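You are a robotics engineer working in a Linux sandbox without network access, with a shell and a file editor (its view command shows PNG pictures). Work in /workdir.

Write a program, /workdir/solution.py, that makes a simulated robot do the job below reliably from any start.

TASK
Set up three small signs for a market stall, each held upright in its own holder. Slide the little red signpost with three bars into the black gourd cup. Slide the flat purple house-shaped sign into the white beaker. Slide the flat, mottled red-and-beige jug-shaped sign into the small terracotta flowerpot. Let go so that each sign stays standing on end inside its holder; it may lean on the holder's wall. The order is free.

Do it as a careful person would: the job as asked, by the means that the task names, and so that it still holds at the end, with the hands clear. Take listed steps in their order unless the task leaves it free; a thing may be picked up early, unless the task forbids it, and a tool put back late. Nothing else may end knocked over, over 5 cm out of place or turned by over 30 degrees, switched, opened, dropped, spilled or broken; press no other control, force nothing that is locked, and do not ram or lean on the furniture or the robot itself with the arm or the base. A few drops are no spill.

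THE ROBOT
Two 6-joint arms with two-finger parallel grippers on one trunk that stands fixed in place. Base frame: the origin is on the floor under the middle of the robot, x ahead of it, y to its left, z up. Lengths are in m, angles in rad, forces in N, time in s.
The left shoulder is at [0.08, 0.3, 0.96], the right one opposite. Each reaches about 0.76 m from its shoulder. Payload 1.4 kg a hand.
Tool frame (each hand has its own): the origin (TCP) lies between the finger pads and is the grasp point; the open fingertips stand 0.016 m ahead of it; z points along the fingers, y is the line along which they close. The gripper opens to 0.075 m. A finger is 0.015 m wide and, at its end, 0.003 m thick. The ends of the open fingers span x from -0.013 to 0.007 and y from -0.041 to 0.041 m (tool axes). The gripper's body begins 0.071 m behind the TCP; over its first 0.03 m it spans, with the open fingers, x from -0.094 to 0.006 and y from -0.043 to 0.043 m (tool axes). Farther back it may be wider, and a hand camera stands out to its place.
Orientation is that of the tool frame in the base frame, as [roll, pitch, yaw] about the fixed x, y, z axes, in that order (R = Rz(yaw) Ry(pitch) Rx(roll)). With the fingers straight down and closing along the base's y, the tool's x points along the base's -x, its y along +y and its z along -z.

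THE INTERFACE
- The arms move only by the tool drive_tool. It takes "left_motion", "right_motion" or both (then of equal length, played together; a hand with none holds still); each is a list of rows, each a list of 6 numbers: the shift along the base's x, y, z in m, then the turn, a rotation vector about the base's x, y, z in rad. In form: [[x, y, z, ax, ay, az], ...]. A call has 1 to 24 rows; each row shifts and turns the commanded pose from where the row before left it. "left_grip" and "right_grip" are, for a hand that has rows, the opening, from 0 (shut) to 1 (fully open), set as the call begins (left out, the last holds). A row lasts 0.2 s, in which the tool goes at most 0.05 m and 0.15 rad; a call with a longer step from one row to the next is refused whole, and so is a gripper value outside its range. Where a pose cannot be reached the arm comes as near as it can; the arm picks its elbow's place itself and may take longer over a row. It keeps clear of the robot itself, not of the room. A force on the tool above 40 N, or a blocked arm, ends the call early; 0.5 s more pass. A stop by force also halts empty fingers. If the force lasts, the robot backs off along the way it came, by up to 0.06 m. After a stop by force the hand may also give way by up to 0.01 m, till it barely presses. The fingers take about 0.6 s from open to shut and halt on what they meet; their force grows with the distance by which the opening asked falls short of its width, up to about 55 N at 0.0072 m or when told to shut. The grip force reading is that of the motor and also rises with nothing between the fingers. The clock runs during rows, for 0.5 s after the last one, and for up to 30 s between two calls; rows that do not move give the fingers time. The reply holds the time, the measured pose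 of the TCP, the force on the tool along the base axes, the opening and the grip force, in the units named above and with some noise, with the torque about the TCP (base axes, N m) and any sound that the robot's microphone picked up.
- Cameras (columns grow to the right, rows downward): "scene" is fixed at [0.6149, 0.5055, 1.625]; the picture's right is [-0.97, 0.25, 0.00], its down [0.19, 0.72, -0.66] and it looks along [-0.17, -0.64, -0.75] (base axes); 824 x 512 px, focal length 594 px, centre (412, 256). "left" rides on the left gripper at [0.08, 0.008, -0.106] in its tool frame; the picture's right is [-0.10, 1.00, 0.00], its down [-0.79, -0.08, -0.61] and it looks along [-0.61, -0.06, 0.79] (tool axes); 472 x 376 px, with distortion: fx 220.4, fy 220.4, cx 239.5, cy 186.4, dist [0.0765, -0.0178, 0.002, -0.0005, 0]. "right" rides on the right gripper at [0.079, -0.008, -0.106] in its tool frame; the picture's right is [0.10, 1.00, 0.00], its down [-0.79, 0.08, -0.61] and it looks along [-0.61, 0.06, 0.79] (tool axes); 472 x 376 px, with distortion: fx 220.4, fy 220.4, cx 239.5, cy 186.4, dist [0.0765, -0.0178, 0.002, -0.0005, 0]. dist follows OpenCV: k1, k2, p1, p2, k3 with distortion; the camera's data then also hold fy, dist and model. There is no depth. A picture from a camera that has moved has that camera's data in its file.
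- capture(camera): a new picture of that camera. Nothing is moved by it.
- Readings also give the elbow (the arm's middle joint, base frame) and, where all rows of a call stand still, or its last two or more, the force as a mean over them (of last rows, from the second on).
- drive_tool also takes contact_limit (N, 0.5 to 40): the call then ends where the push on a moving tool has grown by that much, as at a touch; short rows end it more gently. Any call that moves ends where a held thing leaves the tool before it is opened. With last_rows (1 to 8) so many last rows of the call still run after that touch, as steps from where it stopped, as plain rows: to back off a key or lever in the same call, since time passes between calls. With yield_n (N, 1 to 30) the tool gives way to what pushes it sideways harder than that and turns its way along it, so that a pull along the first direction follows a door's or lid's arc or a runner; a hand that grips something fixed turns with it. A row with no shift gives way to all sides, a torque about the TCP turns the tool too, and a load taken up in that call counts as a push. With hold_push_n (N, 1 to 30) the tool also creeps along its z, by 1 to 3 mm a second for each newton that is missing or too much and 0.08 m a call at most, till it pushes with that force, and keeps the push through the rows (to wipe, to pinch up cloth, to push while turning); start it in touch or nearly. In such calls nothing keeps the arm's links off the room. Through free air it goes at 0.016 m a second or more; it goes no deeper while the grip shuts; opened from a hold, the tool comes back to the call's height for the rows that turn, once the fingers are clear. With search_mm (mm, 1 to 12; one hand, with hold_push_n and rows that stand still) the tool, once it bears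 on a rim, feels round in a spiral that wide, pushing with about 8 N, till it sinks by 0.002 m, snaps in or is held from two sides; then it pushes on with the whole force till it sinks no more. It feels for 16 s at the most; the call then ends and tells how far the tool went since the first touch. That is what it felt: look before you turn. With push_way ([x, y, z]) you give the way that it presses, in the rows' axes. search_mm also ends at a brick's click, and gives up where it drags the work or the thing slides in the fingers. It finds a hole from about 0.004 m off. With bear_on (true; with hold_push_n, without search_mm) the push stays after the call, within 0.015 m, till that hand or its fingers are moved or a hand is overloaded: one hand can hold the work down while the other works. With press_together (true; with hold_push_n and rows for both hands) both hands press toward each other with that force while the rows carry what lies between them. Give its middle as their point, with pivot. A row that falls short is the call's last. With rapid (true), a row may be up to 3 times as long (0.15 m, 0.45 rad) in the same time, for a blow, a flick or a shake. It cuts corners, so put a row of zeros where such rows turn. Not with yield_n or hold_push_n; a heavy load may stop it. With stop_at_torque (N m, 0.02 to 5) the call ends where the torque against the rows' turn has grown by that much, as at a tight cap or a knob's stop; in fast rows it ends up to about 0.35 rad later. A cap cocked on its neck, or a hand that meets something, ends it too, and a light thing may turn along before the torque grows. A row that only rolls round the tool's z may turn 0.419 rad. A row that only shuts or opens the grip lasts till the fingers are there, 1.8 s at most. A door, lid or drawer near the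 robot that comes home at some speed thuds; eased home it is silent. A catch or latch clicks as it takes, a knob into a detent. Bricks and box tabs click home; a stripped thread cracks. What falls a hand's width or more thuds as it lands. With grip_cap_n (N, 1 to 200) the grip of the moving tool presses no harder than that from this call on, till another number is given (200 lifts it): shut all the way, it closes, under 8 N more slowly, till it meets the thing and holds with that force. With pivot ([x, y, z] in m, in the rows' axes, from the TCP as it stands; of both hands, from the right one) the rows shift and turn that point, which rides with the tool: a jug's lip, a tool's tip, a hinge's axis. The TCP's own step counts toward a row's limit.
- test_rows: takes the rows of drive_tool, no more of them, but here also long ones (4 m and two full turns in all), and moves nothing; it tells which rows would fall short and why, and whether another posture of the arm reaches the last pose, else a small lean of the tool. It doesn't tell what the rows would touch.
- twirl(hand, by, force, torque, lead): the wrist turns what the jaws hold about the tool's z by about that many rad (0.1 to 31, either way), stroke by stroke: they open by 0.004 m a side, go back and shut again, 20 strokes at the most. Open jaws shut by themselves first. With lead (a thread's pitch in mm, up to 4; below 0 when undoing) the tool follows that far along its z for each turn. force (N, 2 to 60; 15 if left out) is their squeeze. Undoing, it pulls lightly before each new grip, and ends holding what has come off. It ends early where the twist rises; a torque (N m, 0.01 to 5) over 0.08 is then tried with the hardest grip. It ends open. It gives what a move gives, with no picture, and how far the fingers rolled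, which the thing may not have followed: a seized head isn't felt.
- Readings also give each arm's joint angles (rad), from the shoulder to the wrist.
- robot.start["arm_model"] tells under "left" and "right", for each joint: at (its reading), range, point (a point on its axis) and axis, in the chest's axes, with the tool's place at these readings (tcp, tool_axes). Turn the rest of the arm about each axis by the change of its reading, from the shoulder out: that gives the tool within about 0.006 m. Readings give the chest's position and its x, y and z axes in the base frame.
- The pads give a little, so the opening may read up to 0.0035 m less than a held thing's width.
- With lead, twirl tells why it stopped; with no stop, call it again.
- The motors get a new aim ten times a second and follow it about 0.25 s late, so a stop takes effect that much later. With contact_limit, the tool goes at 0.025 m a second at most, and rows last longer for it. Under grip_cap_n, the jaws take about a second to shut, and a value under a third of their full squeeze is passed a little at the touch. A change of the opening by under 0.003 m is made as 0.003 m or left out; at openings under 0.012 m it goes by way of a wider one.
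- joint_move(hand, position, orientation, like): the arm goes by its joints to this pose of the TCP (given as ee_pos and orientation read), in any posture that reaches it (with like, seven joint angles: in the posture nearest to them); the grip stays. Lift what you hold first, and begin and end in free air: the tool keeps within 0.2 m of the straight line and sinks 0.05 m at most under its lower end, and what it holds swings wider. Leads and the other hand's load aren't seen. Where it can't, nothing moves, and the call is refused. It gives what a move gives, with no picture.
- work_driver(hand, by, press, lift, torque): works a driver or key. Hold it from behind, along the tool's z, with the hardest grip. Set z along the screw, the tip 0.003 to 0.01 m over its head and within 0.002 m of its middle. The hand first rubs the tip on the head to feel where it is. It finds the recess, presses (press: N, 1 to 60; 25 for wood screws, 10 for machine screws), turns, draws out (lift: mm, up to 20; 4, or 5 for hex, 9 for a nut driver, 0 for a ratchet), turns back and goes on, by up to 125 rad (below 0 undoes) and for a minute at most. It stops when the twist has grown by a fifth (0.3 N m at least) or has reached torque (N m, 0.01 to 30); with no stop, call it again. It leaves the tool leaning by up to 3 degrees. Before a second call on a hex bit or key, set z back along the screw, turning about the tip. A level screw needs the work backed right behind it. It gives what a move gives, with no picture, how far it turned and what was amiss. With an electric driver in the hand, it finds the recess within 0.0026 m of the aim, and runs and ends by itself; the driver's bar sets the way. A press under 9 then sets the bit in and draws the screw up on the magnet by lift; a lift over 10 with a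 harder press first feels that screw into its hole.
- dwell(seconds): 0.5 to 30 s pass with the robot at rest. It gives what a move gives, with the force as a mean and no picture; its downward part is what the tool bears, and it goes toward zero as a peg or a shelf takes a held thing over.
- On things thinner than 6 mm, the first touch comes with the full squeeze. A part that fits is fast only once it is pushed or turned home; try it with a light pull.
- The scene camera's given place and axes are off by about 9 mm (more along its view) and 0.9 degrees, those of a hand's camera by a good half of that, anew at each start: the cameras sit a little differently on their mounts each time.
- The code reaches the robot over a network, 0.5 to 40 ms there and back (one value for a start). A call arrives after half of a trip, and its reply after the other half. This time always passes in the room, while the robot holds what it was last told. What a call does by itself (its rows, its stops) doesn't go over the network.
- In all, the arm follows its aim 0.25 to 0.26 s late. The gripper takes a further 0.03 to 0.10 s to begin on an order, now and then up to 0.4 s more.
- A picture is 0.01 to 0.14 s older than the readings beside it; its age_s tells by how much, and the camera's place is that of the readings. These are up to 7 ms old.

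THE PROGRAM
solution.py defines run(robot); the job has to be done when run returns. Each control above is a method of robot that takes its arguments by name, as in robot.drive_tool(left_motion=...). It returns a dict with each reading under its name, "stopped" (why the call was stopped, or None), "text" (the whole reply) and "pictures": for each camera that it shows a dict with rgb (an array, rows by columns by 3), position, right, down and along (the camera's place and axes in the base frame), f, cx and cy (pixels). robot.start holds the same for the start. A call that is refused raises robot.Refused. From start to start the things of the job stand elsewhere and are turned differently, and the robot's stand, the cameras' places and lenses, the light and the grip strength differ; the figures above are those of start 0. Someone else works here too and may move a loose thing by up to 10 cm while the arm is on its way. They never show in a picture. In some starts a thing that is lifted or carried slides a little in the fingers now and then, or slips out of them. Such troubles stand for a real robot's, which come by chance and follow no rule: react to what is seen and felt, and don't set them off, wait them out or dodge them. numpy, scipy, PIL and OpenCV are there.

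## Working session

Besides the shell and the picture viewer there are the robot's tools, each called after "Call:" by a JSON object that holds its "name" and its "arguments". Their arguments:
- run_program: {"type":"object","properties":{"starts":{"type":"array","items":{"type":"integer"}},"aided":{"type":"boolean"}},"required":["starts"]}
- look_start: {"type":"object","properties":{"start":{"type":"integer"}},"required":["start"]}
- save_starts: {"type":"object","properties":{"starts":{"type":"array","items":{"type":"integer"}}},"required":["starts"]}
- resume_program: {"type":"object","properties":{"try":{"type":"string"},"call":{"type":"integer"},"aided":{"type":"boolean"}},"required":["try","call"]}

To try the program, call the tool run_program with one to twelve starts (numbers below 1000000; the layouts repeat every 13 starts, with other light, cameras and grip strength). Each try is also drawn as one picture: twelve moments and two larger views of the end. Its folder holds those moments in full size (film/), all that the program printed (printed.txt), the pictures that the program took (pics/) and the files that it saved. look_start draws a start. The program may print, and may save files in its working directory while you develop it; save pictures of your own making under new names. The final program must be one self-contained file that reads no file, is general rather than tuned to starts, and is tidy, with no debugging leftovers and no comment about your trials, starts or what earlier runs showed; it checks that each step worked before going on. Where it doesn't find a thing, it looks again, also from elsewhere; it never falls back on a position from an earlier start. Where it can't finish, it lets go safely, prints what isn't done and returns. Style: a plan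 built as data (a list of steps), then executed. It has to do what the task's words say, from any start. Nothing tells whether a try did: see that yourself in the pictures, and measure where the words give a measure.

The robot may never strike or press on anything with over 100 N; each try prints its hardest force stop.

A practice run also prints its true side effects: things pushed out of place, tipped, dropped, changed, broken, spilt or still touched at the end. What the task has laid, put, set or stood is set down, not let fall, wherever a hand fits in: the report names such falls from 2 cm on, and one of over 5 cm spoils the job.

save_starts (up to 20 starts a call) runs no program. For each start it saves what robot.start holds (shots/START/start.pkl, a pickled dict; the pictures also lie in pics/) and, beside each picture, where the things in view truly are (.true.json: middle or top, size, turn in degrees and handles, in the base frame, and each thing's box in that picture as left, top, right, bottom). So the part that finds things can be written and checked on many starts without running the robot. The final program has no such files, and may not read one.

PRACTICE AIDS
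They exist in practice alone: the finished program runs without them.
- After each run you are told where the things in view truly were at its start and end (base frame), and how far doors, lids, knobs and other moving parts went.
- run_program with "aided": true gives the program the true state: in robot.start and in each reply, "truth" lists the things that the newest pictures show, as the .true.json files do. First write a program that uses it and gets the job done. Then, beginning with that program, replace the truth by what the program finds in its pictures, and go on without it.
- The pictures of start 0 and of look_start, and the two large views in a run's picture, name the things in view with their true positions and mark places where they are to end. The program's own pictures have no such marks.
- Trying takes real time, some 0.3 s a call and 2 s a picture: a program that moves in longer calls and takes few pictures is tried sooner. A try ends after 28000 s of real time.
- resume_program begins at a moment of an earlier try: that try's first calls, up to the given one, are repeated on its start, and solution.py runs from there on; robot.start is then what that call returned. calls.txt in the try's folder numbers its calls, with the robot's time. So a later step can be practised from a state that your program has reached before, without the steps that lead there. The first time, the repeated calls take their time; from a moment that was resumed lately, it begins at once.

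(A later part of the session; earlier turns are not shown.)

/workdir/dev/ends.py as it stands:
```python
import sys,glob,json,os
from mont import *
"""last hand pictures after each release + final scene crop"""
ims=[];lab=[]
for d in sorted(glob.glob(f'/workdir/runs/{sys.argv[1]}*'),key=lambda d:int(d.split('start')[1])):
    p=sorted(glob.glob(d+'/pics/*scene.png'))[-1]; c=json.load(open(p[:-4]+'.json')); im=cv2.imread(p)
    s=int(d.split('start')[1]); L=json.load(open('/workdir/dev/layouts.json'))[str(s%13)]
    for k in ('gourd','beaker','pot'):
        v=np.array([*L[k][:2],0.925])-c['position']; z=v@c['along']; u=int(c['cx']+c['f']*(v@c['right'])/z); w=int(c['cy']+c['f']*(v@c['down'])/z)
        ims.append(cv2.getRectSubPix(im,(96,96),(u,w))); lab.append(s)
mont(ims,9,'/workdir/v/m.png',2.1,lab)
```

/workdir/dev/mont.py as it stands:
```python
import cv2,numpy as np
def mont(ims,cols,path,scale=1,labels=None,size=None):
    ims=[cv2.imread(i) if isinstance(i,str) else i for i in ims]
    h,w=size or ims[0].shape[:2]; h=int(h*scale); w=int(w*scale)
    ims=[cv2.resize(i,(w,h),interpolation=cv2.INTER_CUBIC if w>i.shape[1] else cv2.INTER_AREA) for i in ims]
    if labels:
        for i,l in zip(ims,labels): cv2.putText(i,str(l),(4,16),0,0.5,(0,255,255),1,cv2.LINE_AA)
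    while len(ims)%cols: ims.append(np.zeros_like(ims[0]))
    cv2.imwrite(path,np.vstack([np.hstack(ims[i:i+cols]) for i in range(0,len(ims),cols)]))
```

Call:
{"name": "run_program", "arguments": {"starts": [312,313,314,315,316,317,318,319,320,321,322,323]}}

```text
start 312: the program ran to its end; ended at 341 s after 239 calls; force stops 0; side effects: none; picture: runs/018_start312/film.png
truly, at the start (base frame, m): signpost magnet middle [0.54, -0.05, 0.863], turned 0.0 degrees; mate gourd top [0.635, -0.032, 0.864], turned 12.0 degrees; house magnet middle [0.54, -0.177, 0.863], turned 0.0 degrees; stained cup top [0.592, -0.29, 0.864], turned -12.0 degrees; jug magnet middle [0.54, 0.082, 0.863], turned 0.0 degrees; wine-stained beaker middle [0.592, -0.29, 0.9], turned -12.0 degrees; seedling pot middle [0.643, 0.146, 0.9], turned -99.0 degrees; walnut middle [0.753, -0.29, 0.879], turned 174.0 degrees; crown cap middle [0.753, 0.341, 0.867], turned 113.0 degrees; walnut middle [0.751, -0.24, 0.879], turned -65.0 degrees; wine cork middle [0.753, 0.241, 0.885], turned 79.0 degrees; mate gourd middle [0.635, -0.032, 0.904], turned 12.0 degrees; crown cap middle [0.755, 0.39, 0.867], turned 162.0 degrees; walnut middle [0.752, -0.19, 0.879], turned 122.0 degrees; wine cork middle [0.754, 0.189, 0.885], turned 68.0 degrees; crown cap middle [0.754, 0.438, 0.867], turned -125.0 degrees
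truly, at the end (base frame, m): signpost magnet middle [0.633, -0.033, 0.909], turned -31.0 degrees; mate gourd top [0.635, -0.032, 0.864], turned 12.0 degrees; house magnet middle [0.593, -0.289, 0.906], turned -180.0 degrees; stained cup top [0.593, -0.29, 0.864], turned -12.0 degrees; jug magnet middle [0.643, 0.145, 0.925], turned 149.0 degrees; small pot top [0.644, 0.146, 0.865], turned -99.0 degrees; wine-stained beaker middle [0.593, -0.29, 0.9], turned -12.0 degrees; seedling pot middle [0.644, 0.146, 0.9], turned -99.0 degrees

start 313: the program ran to its end; ended at 319 s after 227 calls; force stops 0; side effects: none; picture: runs/018_start313/film.png
truly, at the start (base frame, m): signpost magnet middle [0.44, -0.05, 0.863], turned 0.0 degrees; house magnet middle [0.44, -0.177, 0.863], turned 0.0 degrees; stained cup top [0.466, -0.29, 0.864], turned -81.0 degrees; jug magnet middle [0.44, 0.082, 0.863], turned 0.0 degrees; wine-stained beaker middle [0.466, -0.29, 0.9], turned -81.0 degrees; seedling pot middle [0.532, 0.247, 0.9], turned -136.0 degrees; mate gourd middle [0.533, -0.087, 0.904], turned -173.0 degrees; walnut middle [0.653, -0.29, 0.879], turned 174.0 degrees; walnut middle [0.651, -0.24, 0.879], turned -65.0 degrees; wine cork middle [0.653, 0.241, 0.885], turned 79.0 degrees; walnut middle [0.652, -0.19, 0.879], turned 122.0 degrees; wine cork middle [0.654, 0.189, 0.885], turned 68.0 degrees; walnut dish middle [0.678, -0.24, 0.869], turned -90.0 degrees; wine cork middle [0.654, 0.14, 0.885], turned -10.0 degrees; cap tin middle [0.678, 0.39, 0.868], turned -90.0 degrees; cork tray middle [0.678, 0.19, 0.87], turned -90.0 degrees
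truly, at the end (base frame, m): signpost magnet middle [0.534, -0.085, 0.909], turned 16.0 degrees; mate gourd top [0.533, -0.087, 0.864], turned -173.0 degrees; house magnet middle [0.465, -0.289, 0.906], turned 2.0 degrees; stained cup top [0.465, -0.29, 0.864], turned -81.0 degrees; jug magnet middle [0.534, 0.246, 0.927], turned -30.0 degrees; small pot top [0.534, 0.247, 0.865], turned -136.0 degrees; wine-stained beaker middle [0.465, -0.29, 0.9], turned -81.0 degrees; seedling pot middle [0.534, 0.247, 0.9], turned -136.0 degrees; mate gourd middle [0.533, -0.087, 0.904], turned -173.0 degrees; walnut middle [0.653, -0.29, 0.879], turned 174.0 degrees; walnut middle [0.651, -0.24, 0.879], turned -65.0 degrees; wine cork middle [0.653, 0.241, 0.885], turned 79.0 degrees; walnut middle [0.652, -0.19, 0.879], turned 122.0 degrees; wine cork middle [0.654, 0.189, 0.885], turned 68.0 degrees; walnut dish middle [0.678, -0.24, 0.869], turned -90.0 degrees; cap tin middle [0.678, 0.39, 0.868], turned -90.0 degrees

start 314: the program ran to its end; ended at 309 s after 233 calls; force stops 0; side effects: none; picture: runs/018_start314/film.png
truly, at the start (base frame, m): signpost magnet middle [0.44, -0.1, 0.863], turned 0.0 degrees; mate gourd top [0.562, -0.062, 0.864], turned 85.0 degrees; house magnet middle [0.44, -0.227, 0.863], turned 0.0 degrees; stained cup top [0.546, -0.226, 0.864], turned -114.0 degrees; jug magnet middle [0.44, 0.032, 0.863], turned 0.0 degrees; small pot top [0.559, 0.097, 0.865], turned 83.0 degrees; wine-stained beaker middle [0.546, -0.226, 0.9], turned -114.0 degrees; walnut middle [0.651, -0.29, 0.879], turned -65.0 degrees; walnut middle [0.653, -0.34, 0.879], turned 174.0 degrees; walnut middle [0.652, -0.24, 0.879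], turned 122.0 degrees; seedling pot middle [0.559, 0.097, 0.9], turned 83.0 degrees; walnut dish middle [0.678, -0.29, 0.869], turned -90.0 degrees; mate gourd middle [0.562, -0.062, 0.904], turned 85.0 degrees; wine cork middle [0.654, 0.139, 0.885], turned 68.0 degrees; walnut middle [0.704, -0.289, 0.879], turned 25.0 degrees; walnut middle [0.703, -0.341, 0.879], turned -47.0 degrees
truly, at the end (base frame, m): signpost magnet middle [0.563, -0.063, 0.909], turned -30.0 degrees; mate gourd top [0.562, -0.062, 0.864], turned 85.0 degrees; house magnet middle [0.547, -0.226, 0.906], turned 1.0 degrees; stained cup top [0.546, -0.226, 0.864], turned -114.0 degrees; jug magnet middle [0.561, 0.097, 0.925], turned 1.0 degrees; small pot top [0.561, 0.096, 0.865], turned 83.0 degrees; wine-stained beaker middle [0.546, -0.226, 0.9], turned -114.0 degrees; seedling pot middle [0.561, 0.096, 0.9], turned 83.0 degrees; walnut middle [0.653, -0.34, 0.879], turned 174.0 degrees; walnut middle [0.651, -0.29, 0.879], turned -65.0 degrees; walnut middle [0.652, -0.24, 0.879], turned 122.0 degrees; mate gourd middle [0.562, -0.062, 0.904], turned 85.0 degrees; crown cap middle [0.655, 0.34, 0.867], turned 162.0 degrees; open sauce bottle middle [0.658, 0.5, 0.985], turned -13.0 degrees; crown cap middle [0.654, 0.388, 0.867], turned -125.0 degrees; walnut dish middle [0.678, -0.29, 0.869], turned -90.0 degrees
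Planning again: cannot see the red signpost.

start 315: the program ran to its end; ended at 339 s after 239 calls; force stops 0; side effects: none; picture: runs/018_start315/film.png
truly, at the start (base frame, m): signpost magnet middle [0.49, 0.0, 0.863], turned 0.0 degrees; house magnet middle [0.49, -0.127, 0.863], turned 0.0 degrees; jug magnet middle [0.49, 0.132, 0.863], turned 0.0 degrees; small pot top [0.516, 0.255, 0.865], turned 162.0 degrees; seedling pot middle [0.516, 0.255, 0.9], turned 162.0 degrees; wine-stained beaker middle [0.59, -0.105, 0.9], turned -22.0 degrees; walnut middle [0.702, -0.14, 0.879], turned 122.0 degrees; walnut dish middle [0.728, -0.19, 0.869], turned -90.0 degrees; mate gourd middle [0.615, 0.135, 0.904], turned 83.0 degrees; hard rusk middle [0.701, -0.48, 0.876], turned -90.0 degrees; walnut middle [0.754, -0.189, 0.879], turned 25.0 degrees; hard rusk middle [0.701, -0.541, 0.876], turned -90.0 degrees; walnut middle [0.754, -0.14, 0.879], turned -48.0 degrees; wine cork middle [0.703, 0.291, 0.885], turned 79.0 degrees; wine cork middle [0.704, 0.239, 0.885], turned 68.0 degrees; rusk tin middle [0.723, -0.54, 0.87], turned -90.0 degrees
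truly, at the end (base frame, m): signpost magnet middle [0.614, 0.132, 0.909], turned 0.0 degrees; mate gourd top [0.615, 0.135, 0.864], turned 83.0 degrees; house magnet middle [0.591, -0.105, 0.907], turned 15.0 degrees; stained cup top [0.59, -0.105, 0.864], turned -22.0 degrees; jug magnet middle [0.518, 0.255, 0.926], turned -31.0 degrees; small pot top [0.518, 0.255, 0.865], turned 162.0 degrees; seedling pot middle [0.518, 0.255, 0.9], turned 162.0 degrees; mate gourd middle [0.615, 0.135, 0.904], turned 83.0 degrees; wine-stained beaker middle [0.59, -0.105, 0.9], turned -22.0 degrees; wine cork middle [0.703, 0.291, 0.885], turned 79.0 degrees; wine cork middle [0.704, 0.239, 0.885], turned 68.0 degrees; crown cap middle [0.703, 0.391, 0.867], turned 113.0 degrees; walnut middle [0.703, -0.24, 0.879], turned 174.0 degrees

start 316: the program ran to its end; ended at 315 s after 225 calls; force stops 0; side effects: none; picture: runs/018_start316/film.png
truly, at the start (base frame, m): signpost magnet middle [0.44, 0.05, 0.863], turned 0.0 degrees; mate gourd top [0.546, 0.022, 0.864], turned -91.0 degrees; house magnet middle [0.44, -0.077, 0.863], turned 0.0 degrees; stained cup top [0.498, -0.208, 0.864], turned 46.0 degrees; jug magnet middle [0.44, 0.182, 0.863], turned 0.0 degrees; small pot top [0.547, 0.294, 0.865], turned 69.0 degrees; seedling pot middle [0.547, 0.294, 0.9], turned 69.0 degrees; wine-stained beaker middle [0.498, -0.208, 0.9], turned 46.0 degrees; wine cork middle [0.654, 0.289, 0.885], turned 68.0 degrees; wine cork middle [0.653, 0.341, 0.885], turned 79.0 degrees; wine cork middle [0.654, 0.24, 0.885], turned -10.0 degrees; cork tray middle [0.678, 0.29, 0.87], turned -90.0 degrees; crown cap middle [0.653, 0.441, 0.867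], turned 113.0 degrees; wine cork middle [0.702, 0.291, 0.885], turned -177.0 degrees; wine cork middle [0.702, 0.339, 0.885], turned -55.0 degrees; wine cork middle [0.703, 0.24, 0.885], turned 47.0 degrees
truly, at the end (base frame, m): signpost magnet middle [0.547, 0.017, 0.909], turned 2.0 degrees; mate gourd top [0.546, 0.022, 0.864], turned -92.0 degrees; house magnet middle [0.498, -0.208, 0.907], turned 179.0 degrees; stained cup top [0.498, -0.208, 0.864], turned 46.0 degrees; jug magnet middle [0.547, 0.295, 0.926], turned -31.0 degrees; small pot top [0.547, 0.294, 0.865], turned 69.0 degrees; wine-stained beaker middle [0.498, -0.208, 0.9], turned 46.0 degrees; seedling pot middle [0.547, 0.294, 0.9], turned 69.0 degrees; wine cork middle [0.653, 0.341, 0.885], turned 79.0 degrees; wine cork middle [0.654, 0.289, 0.885], turned 68.0 degrees; wine cork middle [0.654, 0.24, 0.885], turned -10.0 degrees; hard rusk middle [0.651, -0.43, 0.876], turned -90.0 degrees; crown cap middle [0.653, 0.441, 0.867], turned 113.0 degrees; walnut middle [0.653, -0.19, 0.879], turned 174.0 degrees; mate gourd middle [0.546, 0.022, 0.904], turned -92.0 degrees; cork tray middle [0.678, 0.29, 0.87], turned -90.0 degrees
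truly, parts that move: wine corker ram slides from 0 (shut) to 90 (open) mm: -0 at the start, -0 to -0 on the way, -0 at the end; citrus press ram slides from 0 (shut) to 75 (open) mm: -0 at the start, -0 to -0 on the way, -0 at the end
Planning again: the purple house sign has moved.
Planning again: cannot see the red signpost in the black gourd cup.

start 317: the program ran to its end; ended at 292 s after 221 calls; force stops 0; side effects: none; picture: runs/018_start317/film.png
truly, at the start (base frame, m): signpost magnet middle [0.44, -0.05, 0.863], turned 0.0 degrees; mate gourd top [0.558, -0.006, 0.864], turned 98.0 degrees; house magnet middle [0.44, -0.177, 0.863], turned 0.0 degrees; stained cup top [0.539, -0.21, 0.864], turned 0.0 degrees; jug magnet middle [0.44, 0.082, 0.863], turned 0.0 degrees; wine-stained beaker middle [0.539, -0.21, 0.9], turned 0.0 degrees; seedling pot middle [0.508, 0.2, 0.9], turned 59.0 degrees; walnut middle [0.652, -0.19, 0.879], turned 122.0 degrees; walnut dish middle [0.678, -0.24, 0.869], turned -90.0 degrees; mate gourd middle [0.558, -0.006, 0.904], turned 98.0 degrees; hard rusk middle [0.651, -0.53, 0.876], turned -90.0 degrees; enamel bowl middle [0.738, -0.405, 0.89], turned 112.0 degrees; wine cork middle [0.654, 0.189, 0.885], turned 68.0 degrees; orange half middle [0.674, -0.067, 0.88], turned -10.0 degrees; hard rusk middle [0.695, -0.529, 0.876], turned -90.0 degrees; wine cork middle [0.654, 0.14, 0.885], turned -10.0 degrees
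truly, at the end (base frame, m): signpost magnet middle [0.56, -0.007, 0.909], turned -46.0 degrees; mate gourd top [0.558, -0.006, 0.864], turned 99.0 degrees; house magnet middle [0.539, -0.21, 0.906], turned 0.0 degrees; stained cup top [0.539, -0.21, 0.864], turned 0.0 degrees; jug magnet middle [0.51, 0.2, 0.92], turned 15.0 degrees; small pot top [0.51, 0.2, 0.865], turned 60.0 degrees; seedling pot middle [0.51, 0.2, 0.9], turned 60.0 degrees; wine-stained beaker middle [0.539, -0.21, 0.9], turned 0.0 degrees; walnut middle [0.653, -0.29, 0.879], turned 174.0 degrees; wine cork middle [0.653, 0.241, 0.885], turned 79.0 degrees; walnut middle [0.651, -0.24, 0.879], turned -65.0 degrees; wine cork middle [0.654, 0.189, 0.885], turned 68.0 degrees; walnut middle [0.652, -0.19, 0.879], turned 122.0 degrees; open sauce bottle middle [0.658, 0.55, 0.985], turned -13.0 degrees; cap tin middle [0.678, 0.39, 0.868], turned -90.0 degrees; wine cork middle [0.654, 0.14, 0.885], turned -10.0 degrees

start 318: the program ran to its end; ended at 336 s after 243 calls; force stops 0; side effects: none; picture: runs/018_start318/film.png
truly, at the start (base frame, m): signpost magnet middle [0.49, 0.0, 0.863], turned 0.0 degrees; mate gourd top [0.589, 0.056, 0.864], turned 22.0 degrees; house magnet middle [0.49, -0.127, 0.863], turned 0.0 degrees; jug magnet middle [0.49, 0.132, 0.863], turned 0.0 degrees; small pot top [0.605, 0.274, 0.865], turned 116.0 degrees; seedling pot middle [0.605, 0.274, 0.9], turned 116.0 degrees; wine-stained beaker middle [0.605, -0.119, 0.9], turned 126.0 degrees; wine cork middle [0.703, 0.291, 0.885], turned 79.0 degrees; mate gourd middle [0.589, 0.056, 0.904], turned 22.0 degrees; walnut middle [0.703, -0.24, 0.879], turned 174.0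 degrees; wine cork middle [0.704, 0.239, 0.885], turned 68.0 degrees; walnut middle [0.701, -0.19, 0.879], turned -65.0 degrees; wine cork middle [0.704, 0.19, 0.885], turned -10.0 degrees; cork tray middle [0.728, 0.24, 0.87], turned -90.0 degrees; walnut middle [0.702, -0.14, 0.879], turned 122.0 degrees; walnut dish middle [0.728, -0.19, 0.869], turned -90.0 degrees
truly, at the end (base frame, m): signpost magnet middle [0.591, 0.055, 0.909], turned -15.0 degrees; mate gourd top [0.589, 0.056, 0.864], turned 22.0 degrees; house magnet middle [0.606, -0.12, 0.907], turned 16.0 degrees; stained cup top [0.605, -0.119, 0.864], turned 126.0 degrees; jug magnet middle [0.607, 0.273, 0.926], turned 0.0 degrees; small pot top [0.608, 0.274, 0.865], turned 116.0 degrees; seedling pot middle [0.608, 0.274, 0.9], turned 116.0 degrees; wine-stained beaker middle [0.605, -0.119, 0.9], turned 126.0 degrees; mate gourd middle [0.589, 0.056, 0.904], turned 22.0 degrees; wine cork middle [0.703, 0.291, 0.885], turned 79.0 degrees; wine cork middle [0.704, 0.239, 0.885], turned 68.0 degrees; walnut middle [0.703, -0.24, 0.879], turned 174.0 degrees

start 319: the program ran to its end; ended at 327 s after 224 calls; force stops 0; side effects: none; picture: runs/018_start319/film.png
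truly, at the start (base frame, m): signpost magnet middle [0.44, -0.05, 0.863], turned 0.0 degrees; house magnet middle [0.44, -0.177, 0.863], turned 0.0 degrees; stained cup top [0.555, -0.334, 0.864], turned 153.0 degrees; jug magnet middle [0.44, 0.082, 0.863], turned 0.0 degrees; small pot top [0.55, 0.065, 0.865], turned -66.0 degrees; wine-stained beaker middle [0.555, -0.334, 0.9], turned 153.0 degrees; mate gourd middle [0.543, -0.128, 0.904], turned 86.0 degrees; walnut middle [0.653, -0.29, 0.879], turned 174.0 degrees; walnut middle [0.651, -0.24, 0.879], turned -65.0 degrees; walnut middle [0.652, -0.19, 0.879], turned 122.0 degrees; seedling pot middle [0.55, 0.065, 0.9], turned -66.0 degrees; walnut dish middle [0.678, -0.24, 0.869], turned -90.0 degrees; wine cork middle [0.654, 0.14, 0.885], turned -10.0 degrees; cork tray middle [0.678, 0.19, 0.87], turned -90.0 degrees; walnut middle [0.703, -0.291, 0.879], turned -47.0 degrees; walnut middle [0.704, -0.239, 0.879], turned 25.0 degrees
truly, at the end (base frame, m): signpost magnet middle [0.543, -0.128, 0.909], turned 15.0 degrees; mate gourd top [0.543, -0.128, 0.864], turned 86.0 degrees; house magnet middle [0.556, -0.335, 0.907], turned 0.0 degrees; stained cup top [0.555, -0.334, 0.864], turned 153.0 degrees; jug magnet middle [0.55, 0.063, 0.926], turned 1.0 degrees; small pot top [0.55, 0.065, 0.865], turned -66.0 degrees; wine-stained beaker middle [0.555, -0.334, 0.9], turned 153.0 degrees; mate gourd middle [0.543, -0.128, 0.904], turned 86.0 degrees; walnut middle [0.653, -0.29, 0.879], turned 174.0 degrees; walnut middle [0.651, -0.24, 0.879], turned -65.0 degrees; seedling pot middle [0.55, 0.065, 0.9], turned -66.0 degrees; wine cork middle [0.653, 0.241, 0.885], turned 79.0 degrees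; crown cap middle [0.655, 0.39, 0.867], turned 162.0 degrees; walnut middle [0.652, -0.19, 0.879], turned 122.0 degrees; crown cap middle [0.654, 0.438, 0.867], turned -125.0 degrees; walnut dish middle [0.678, -0.24, 0.869], turned -90.0 degrees
Planning again: the red signpost has moved.

start 320: the program ran to its end; ended at 577 s after 375 calls; force stops 0; side effects: none; picture: runs/018_start320/film.png
truly, at the start (base frame, m): signpost magnet middle [0.54, 0.0, 0.863], turned 0.0 degrees; mate gourd top [0.646, 0.022, 0.864], turned 13.0 degrees; house magnet middle [0.54, -0.127, 0.863], turned 0.0 degrees; jug magnet middle [0.54, 0.132, 0.863], turned 0.0 degrees; small pot top [0.63, 0.271, 0.865], turned -20.0 degrees; seedling pot middle [0.63, 0.271, 0.9], turned -20.0 degrees; wine-stained beaker middle [0.639, -0.138, 0.9], turned -106.0 degrees; walnut middle [0.753, -0.24, 0.879], turned 174.0 degrees; wine cork middle [0.753, 0.291, 0.885], turned 79.0 degrees; wine cork middle [0.754, 0.239, 0.885], turned 68.0 degrees; walnut middle [0.751, -0.19, 0.879], turned -65.0 degrees; mate gourd middle [0.646, 0.022, 0.904], turned 13.0 degrees; wine cork middle [0.754, 0.19, 0.885], turned -10.0 degrees; walnut middle [0.752, -0.14, 0.879], turned 122.0 degrees; cork tray middle [0.778, 0.24, 0.87], turned -90.0 degrees; walnut dish middle [0.778, -0.19, 0.869], turned -90.0 degrees
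truly, at the end (base frame, m): signpost magnet middle [0.644, 0.021, 0.909], turned -30.0 degrees; mate gourd top [0.646, 0.022, 0.864], turned 13.0 degrees; house magnet middle [0.641, -0.139, 0.907], turned 2.0 degrees; stained cup top [0.641, -0.137, 0.864], turned -106.0 degrees; jug magnet middle [0.631, 0.269, 0.926], turned -1.0 degrees; small pot top [0.632, 0.27, 0.865], turned -20.0 degrees; seedling pot middle [0.632, 0.27, 0.9], turned -20.0 degrees; wine-stained beaker middle [0.641, -0.137, 0.9], turned -106.0 degrees
truly, parts that move: citrus press ram slides from 0 (shut) to 75 (open) mm: -0 at the start, -0 to -0 on the way, -0 at the end; citrus press lever turns from 0 (shut) to 100 (open) degrees: -0 at the start, -0 to -0 on the way, -0 at the end
Planning again: the red signpost has moved.
Planning again: the left hand is blocked.
Planning again: cannot see the red signpost.
Planning again: no room for the left hand on the purple house sign.

start 321: the program ran to its end; ended at 275 s after 207 calls; force stops 0; side effects: none; picture: runs/018_start321/film.png
truly, at the start (base frame, m): signpost magnet middle [0.39, 0.0, 0.863], turned 0.0 degrees; mate gourd top [0.492, -0.011, 0.864], turned 33.0 degrees; house magnet middle [0.39, -0.127, 0.863], turned 0.0 degrees; stained cup top [0.455, -0.264, 0.864], turned 143.0 degrees; jug magnet middle [0.39, 0.132, 0.863], turned 0.0 degrees; small pot top [0.5, 0.121, 0.865], turned 152.0 degrees; wine-stained beaker middle [0.455, -0.264, 0.9], turned 143.0 degrees; seedling pot middle [0.5, 0.121, 0.9], turned 152.0 degrees; cork tray middle [0.628, 0.24, 0.87], turned -90.0 degrees; cap tin middle [0.628, 0.44, 0.868], turned -90.0 degrees; crown cap middle [0.604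, 0.488, 0.867], turned -125.0 degrees; walnut middle [0.603, -0.24, 0.879], turned 174.0 degrees; walnut middle [0.601, -0.19, 0.879], turned -65.0 degrees; crown cap middle [0.652, 0.487, 0.867], turned -103.0 degrees; orange half middle [0.624, 0.075, 0.88], turned 101.0 degrees; mate gourd middle [0.492, -0.011, 0.904], turned 33.0 degrees
truly, at the end (base frame, m): signpost magnet middle [0.493, -0.012, 0.909], turned -29.0 degrees; mate gourd top [0.492, -0.011, 0.864], turned 33.0 degrees; house magnet middle [0.455, -0.265, 0.906], turned 46.0 degrees; stained cup top [0.455, -0.264, 0.864], turned 143.0 degrees; jug magnet middle [0.5, 0.119, 0.926], turned 0.0 degrees; small pot top [0.5, 0.121, 0.865], turned 152.0 degrees; wine-stained beaker middle [0.455, -0.264, 0.9], turned 143.0 degrees; seedling pot middle [0.5, 0.121, 0.9], turned 152.0 degrees; walnut middle [0.603, -0.24, 0.879], turned 174.0 degrees; walnut middle [0.601, -0.19, 0.879], turned -65.0 degrees; hard rusk middle [0.601, -0.48, 0.876], turned -90.0 degrees; crown cap middle [0.605, 0.44, 0.867], turned 162.0 degrees; wine cork middle [0.604, 0.19, 0.885], turned -10.0 degrees; walnut middle [0.602, -0.14, 0.879], turned 122.0 degrees; crown cap middle [0.604, 0.488, 0.867], turned -125.0 degrees; cork tray middle [0.628, 0.24, 0.87], turned -90.0 degrees

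start 322: the program ran to its end; ended at 355 s after 247 calls; force stops 0; side effects: none; picture: runs/018_start322/film.png
truly, at the start (base frame, m): signpost magnet middle [0.54, -0.15, 0.863], turned 0.0 degrees; house magnet middle [0.54, -0.277, 0.863], turned 0.0 degrees; jug magnet middle [0.54, -0.018, 0.863], turned 0.0 degrees; small pot top [0.595, 0.078, 0.865], turned 179.0 degrees; wine-stained beaker middle [0.648, -0.342, 0.9], turned -110.0 degrees; mate gourd middle [0.637, -0.149, 0.904], turned -66.0 degrees; seedling pot middle [0.595, 0.078, 0.9], turned 179.0 degrees; walnut middle [0.752, -0.29, 0.879], turned 122.0 degrees; walnut middle [0.751, -0.34, 0.879], turned -65.0 degrees; walnut middle [0.753, -0.39, 0.879], turned 174.0 degrees; cap tin middle [0.778, 0.29, 0.868], turned -90.0 degrees; walnut dish middle [0.778, -0.34, 0.869], turned -90.0 degrees; wine cork middle [0.753, 0.141, 0.885], turned 79.0 degrees; open sauce bottle middle [0.758, 0.45, 0.985], turned -13.0 degrees; orange half middle [0.774, -0.167, 0.88], turned -10.0 degrees; orange tray middle [0.773, -0.12, 0.864], turned -90.0 degrees
truly, at the end (base frame, m): signpost magnet middle [0.639, -0.148, 0.909], turned 2.0 degrees; mate gourd top [0.637, -0.149, 0.864], turned -65.0 degrees; house magnet middle [0.648, -0.342, 0.906], turned 0.0 degrees; stained cup top [0.648, -0.342, 0.864], turned -110.0 degrees; jug magnet middle [0.594, 0.078, 0.92], turned -1.0 degrees; small pot top [0.594, 0.078, 0.865], turned 179.0 degrees; wine-stained beaker middle [0.648, -0.342, 0.9], turned -110.0 degrees; mate gourd middle [0.637, -0.149, 0.904], turned -65.0 degrees; seedling pot middle [0.594, 0.078, 0.9], turned 179.0 degrees

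start 323: the program ran to its end; ended at 267 s after 197 calls; force stops 0; side effects: none; picture: runs/018_start323/film.png
truly, at the start (base frame, m): signpost magnet middle [0.39, -0.05, 0.863], turned 0.0 degrees; mate gourd top [0.503, -0.068, 0.864], turned -78.0 degrees; house magnet middle [0.39, -0.177, 0.863], turned 0.0 degrees; jug magnet middle [0.39, 0.082, 0.863], turned 0.0 degrees; small pot top [0.493, 0.092, 0.865], turned -88.0 degrees; wine-stained beaker middle [0.499, -0.184, 0.9], turned 94.0 degrees; walnut middle [0.603, -0.29, 0.879], turned 174.0 degrees; wine cork middle [0.603, 0.241, 0.885], turned 79.0 degrees; walnut middle [0.601, -0.24, 0.879], turned -65.0 degrees; seedling pot middle [0.493, 0.092, 0.9], turned -88.0 degrees; wine cork middle [0.604, 0.189, 0.885], turned 68.0 degrees; walnut middle [0.602, -0.19, 0.879], turned 122.0 degrees; walnut dish middle [0.628, -0.24, 0.869], turned -90.0 degrees; cap tin middle [0.628, 0.39, 0.868], turned -90.0 degrees; cork tray middle [0.628, 0.19, 0.87], turned -90.0 degrees; walnut middle [0.653, -0.291, 0.879], turned -47.0 degrees
truly, at the end (base frame, m): signpost magnet middle [0.504, -0.07, 0.909], turned -45.0 degrees; mate gourd top [0.503, -0.068, 0.864], turned -78.0 degrees; house magnet middle [0.499, -0.183, 0.907], turned -45.0 degrees; stained cup top [0.499, -0.184, 0.864], turned 94.0 degrees; jug magnet middle [0.493, 0.092, 0.922], turned -1.0 degrees; small pot top [0.493, 0.092, 0.865], turned -88.0 degrees; wine-stained beaker middle [0.499, -0.184, 0.9], turned 94.0 degrees; seedling pot middle [0.493, 0.092, 0.9], turned -88.0 degrees; walnut middle [0.603, -0.29, 0.879], turned 174.0 degrees; crown cap middle [0.603, 0.341, 0.867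], turned 113.0 degrees; wine cork middle [0.603, 0.241, 0.885], turned 79.0 degrees; walnut middle [0.601, -0.24, 0.879], turned -65.0 degrees; crown cap middle [0.605, 0.39, 0.867], turned 162.0 degrees; mate gourd middle [0.503, -0.068, 0.904], turned -78.0 degrees; crown cap middle [0.604, 0.438, 0.867], turned -125.0 degrees; walnut middle [0.602, -0.19, 0.879], turned 122.0 degrees
```

```bash
cd /workdir; python3 dev/ends.py 018; ls runs/018_start320 runs/018_start320/film; for d in runs/018_*; do echo "$(basename $d): $(grep -ciE 'left the tool|thud' $d/calls.txt) $(grep -c 'Not done' $d/printed.txt)"; done; sed -n 1,6p runs/018_start320/calls.txt | cut -c1-200
```

```text
runs/018_start320:
calls.txt
film
film.png
pics
printed.txt
solution.py

runs/018_start320/film:
00_0s.png
01_29s.png
02_58s.png
03_115s.png
04_148s.png
05_182s.png
06_255s.png
07_334s.png
08_401s.png
09_447s.png
10_513s.png
11_577s.png
018_start312: 0 0
018_start313: 0 0
018_start314: 0 0
018_start315: 0 0
018_start316: 0 0
018_start317: 0 0
018_start318: 0 0
018_start319: 0 0
018_start320: 0 0
018_start321: 0 0
018_start322: 0 0
018_start323: 0 0
1 6.0 s drive_tool
2 8.6 s drive_tool
3 10.4 s drive_tool
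4 11.9 s drive_tool
5 15.3 s drive_tool
6 15.4 s capture
```

View /workdir/v/m.png

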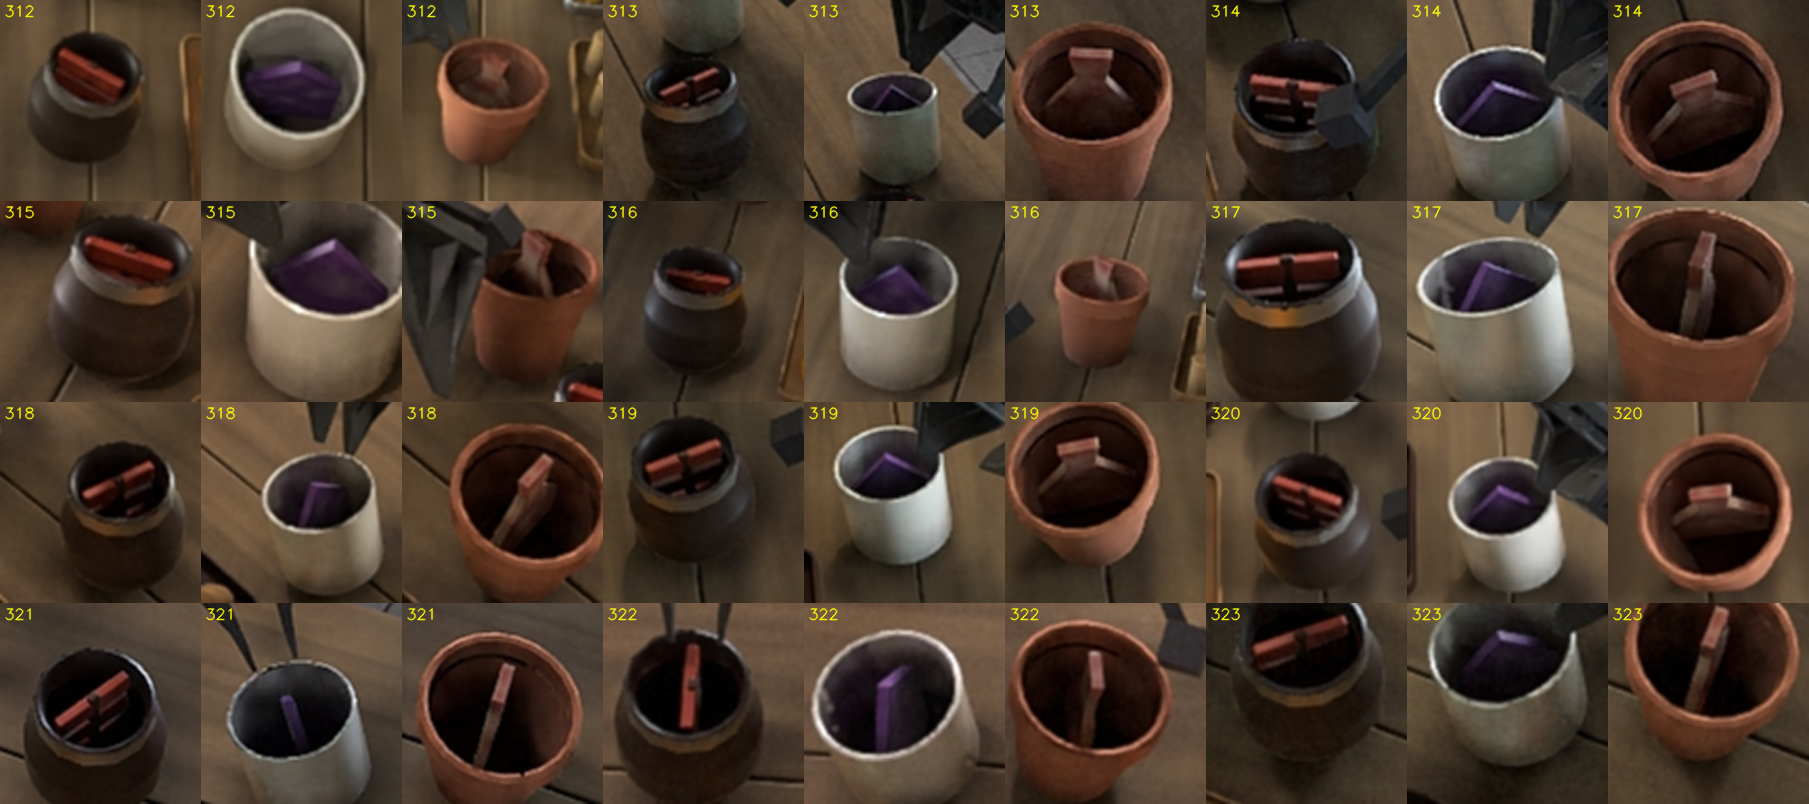

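View /workdir/runs/018_start320/film.png

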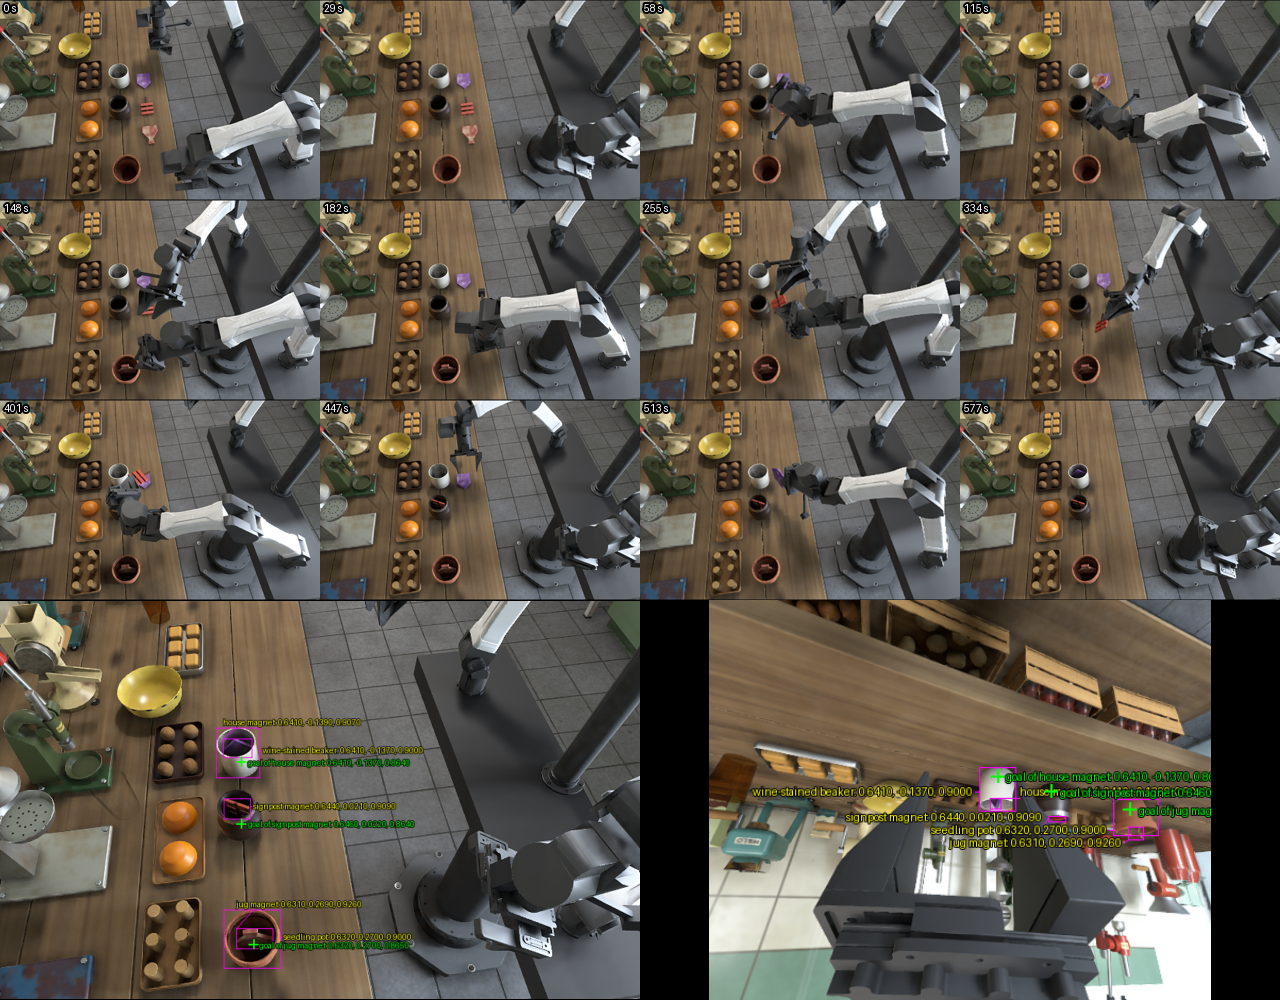

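```bash
cd /workdir; cmp solution.py runs/018_start323/solution.py && echo "same file as tried"; grep -c "development hooks" solution.py; grep -H . runs/018_*/printed.txt; ls -d runs/*_start3[12][0-9]
```

```text
same file as tried
0
runs/018_start314/printed.txt:Planning again: cannot see the red signpost.
runs/018_start316/printed.txt:Planning again: the purple house sign has moved.
runs/018_start316/printed.txt:Planning again: cannot see the red signpost in the black gourd cup.
runs/018_start319/printed.txt:Planning again: the red signpost has moved.
runs/018_start320/printed.txt:Planning again: the red signpost has moved.
runs/018_start320/printed.txt:Planning again: the left hand is blocked.
runs/018_start320/printed.txt:Planning again: cannot see the red signpost.
runs/018_start320/printed.txt:Planning again: no room for the left hand on the purple house sign.
runs/018_start312
runs/018_start313
runs/018_start314
runs/018_start315
runs/018_start316
runs/018_start317
runs/018_start318
runs/018_start319
runs/018_start320
runs/018_start321
runs/018_start322
runs/018_start323
```

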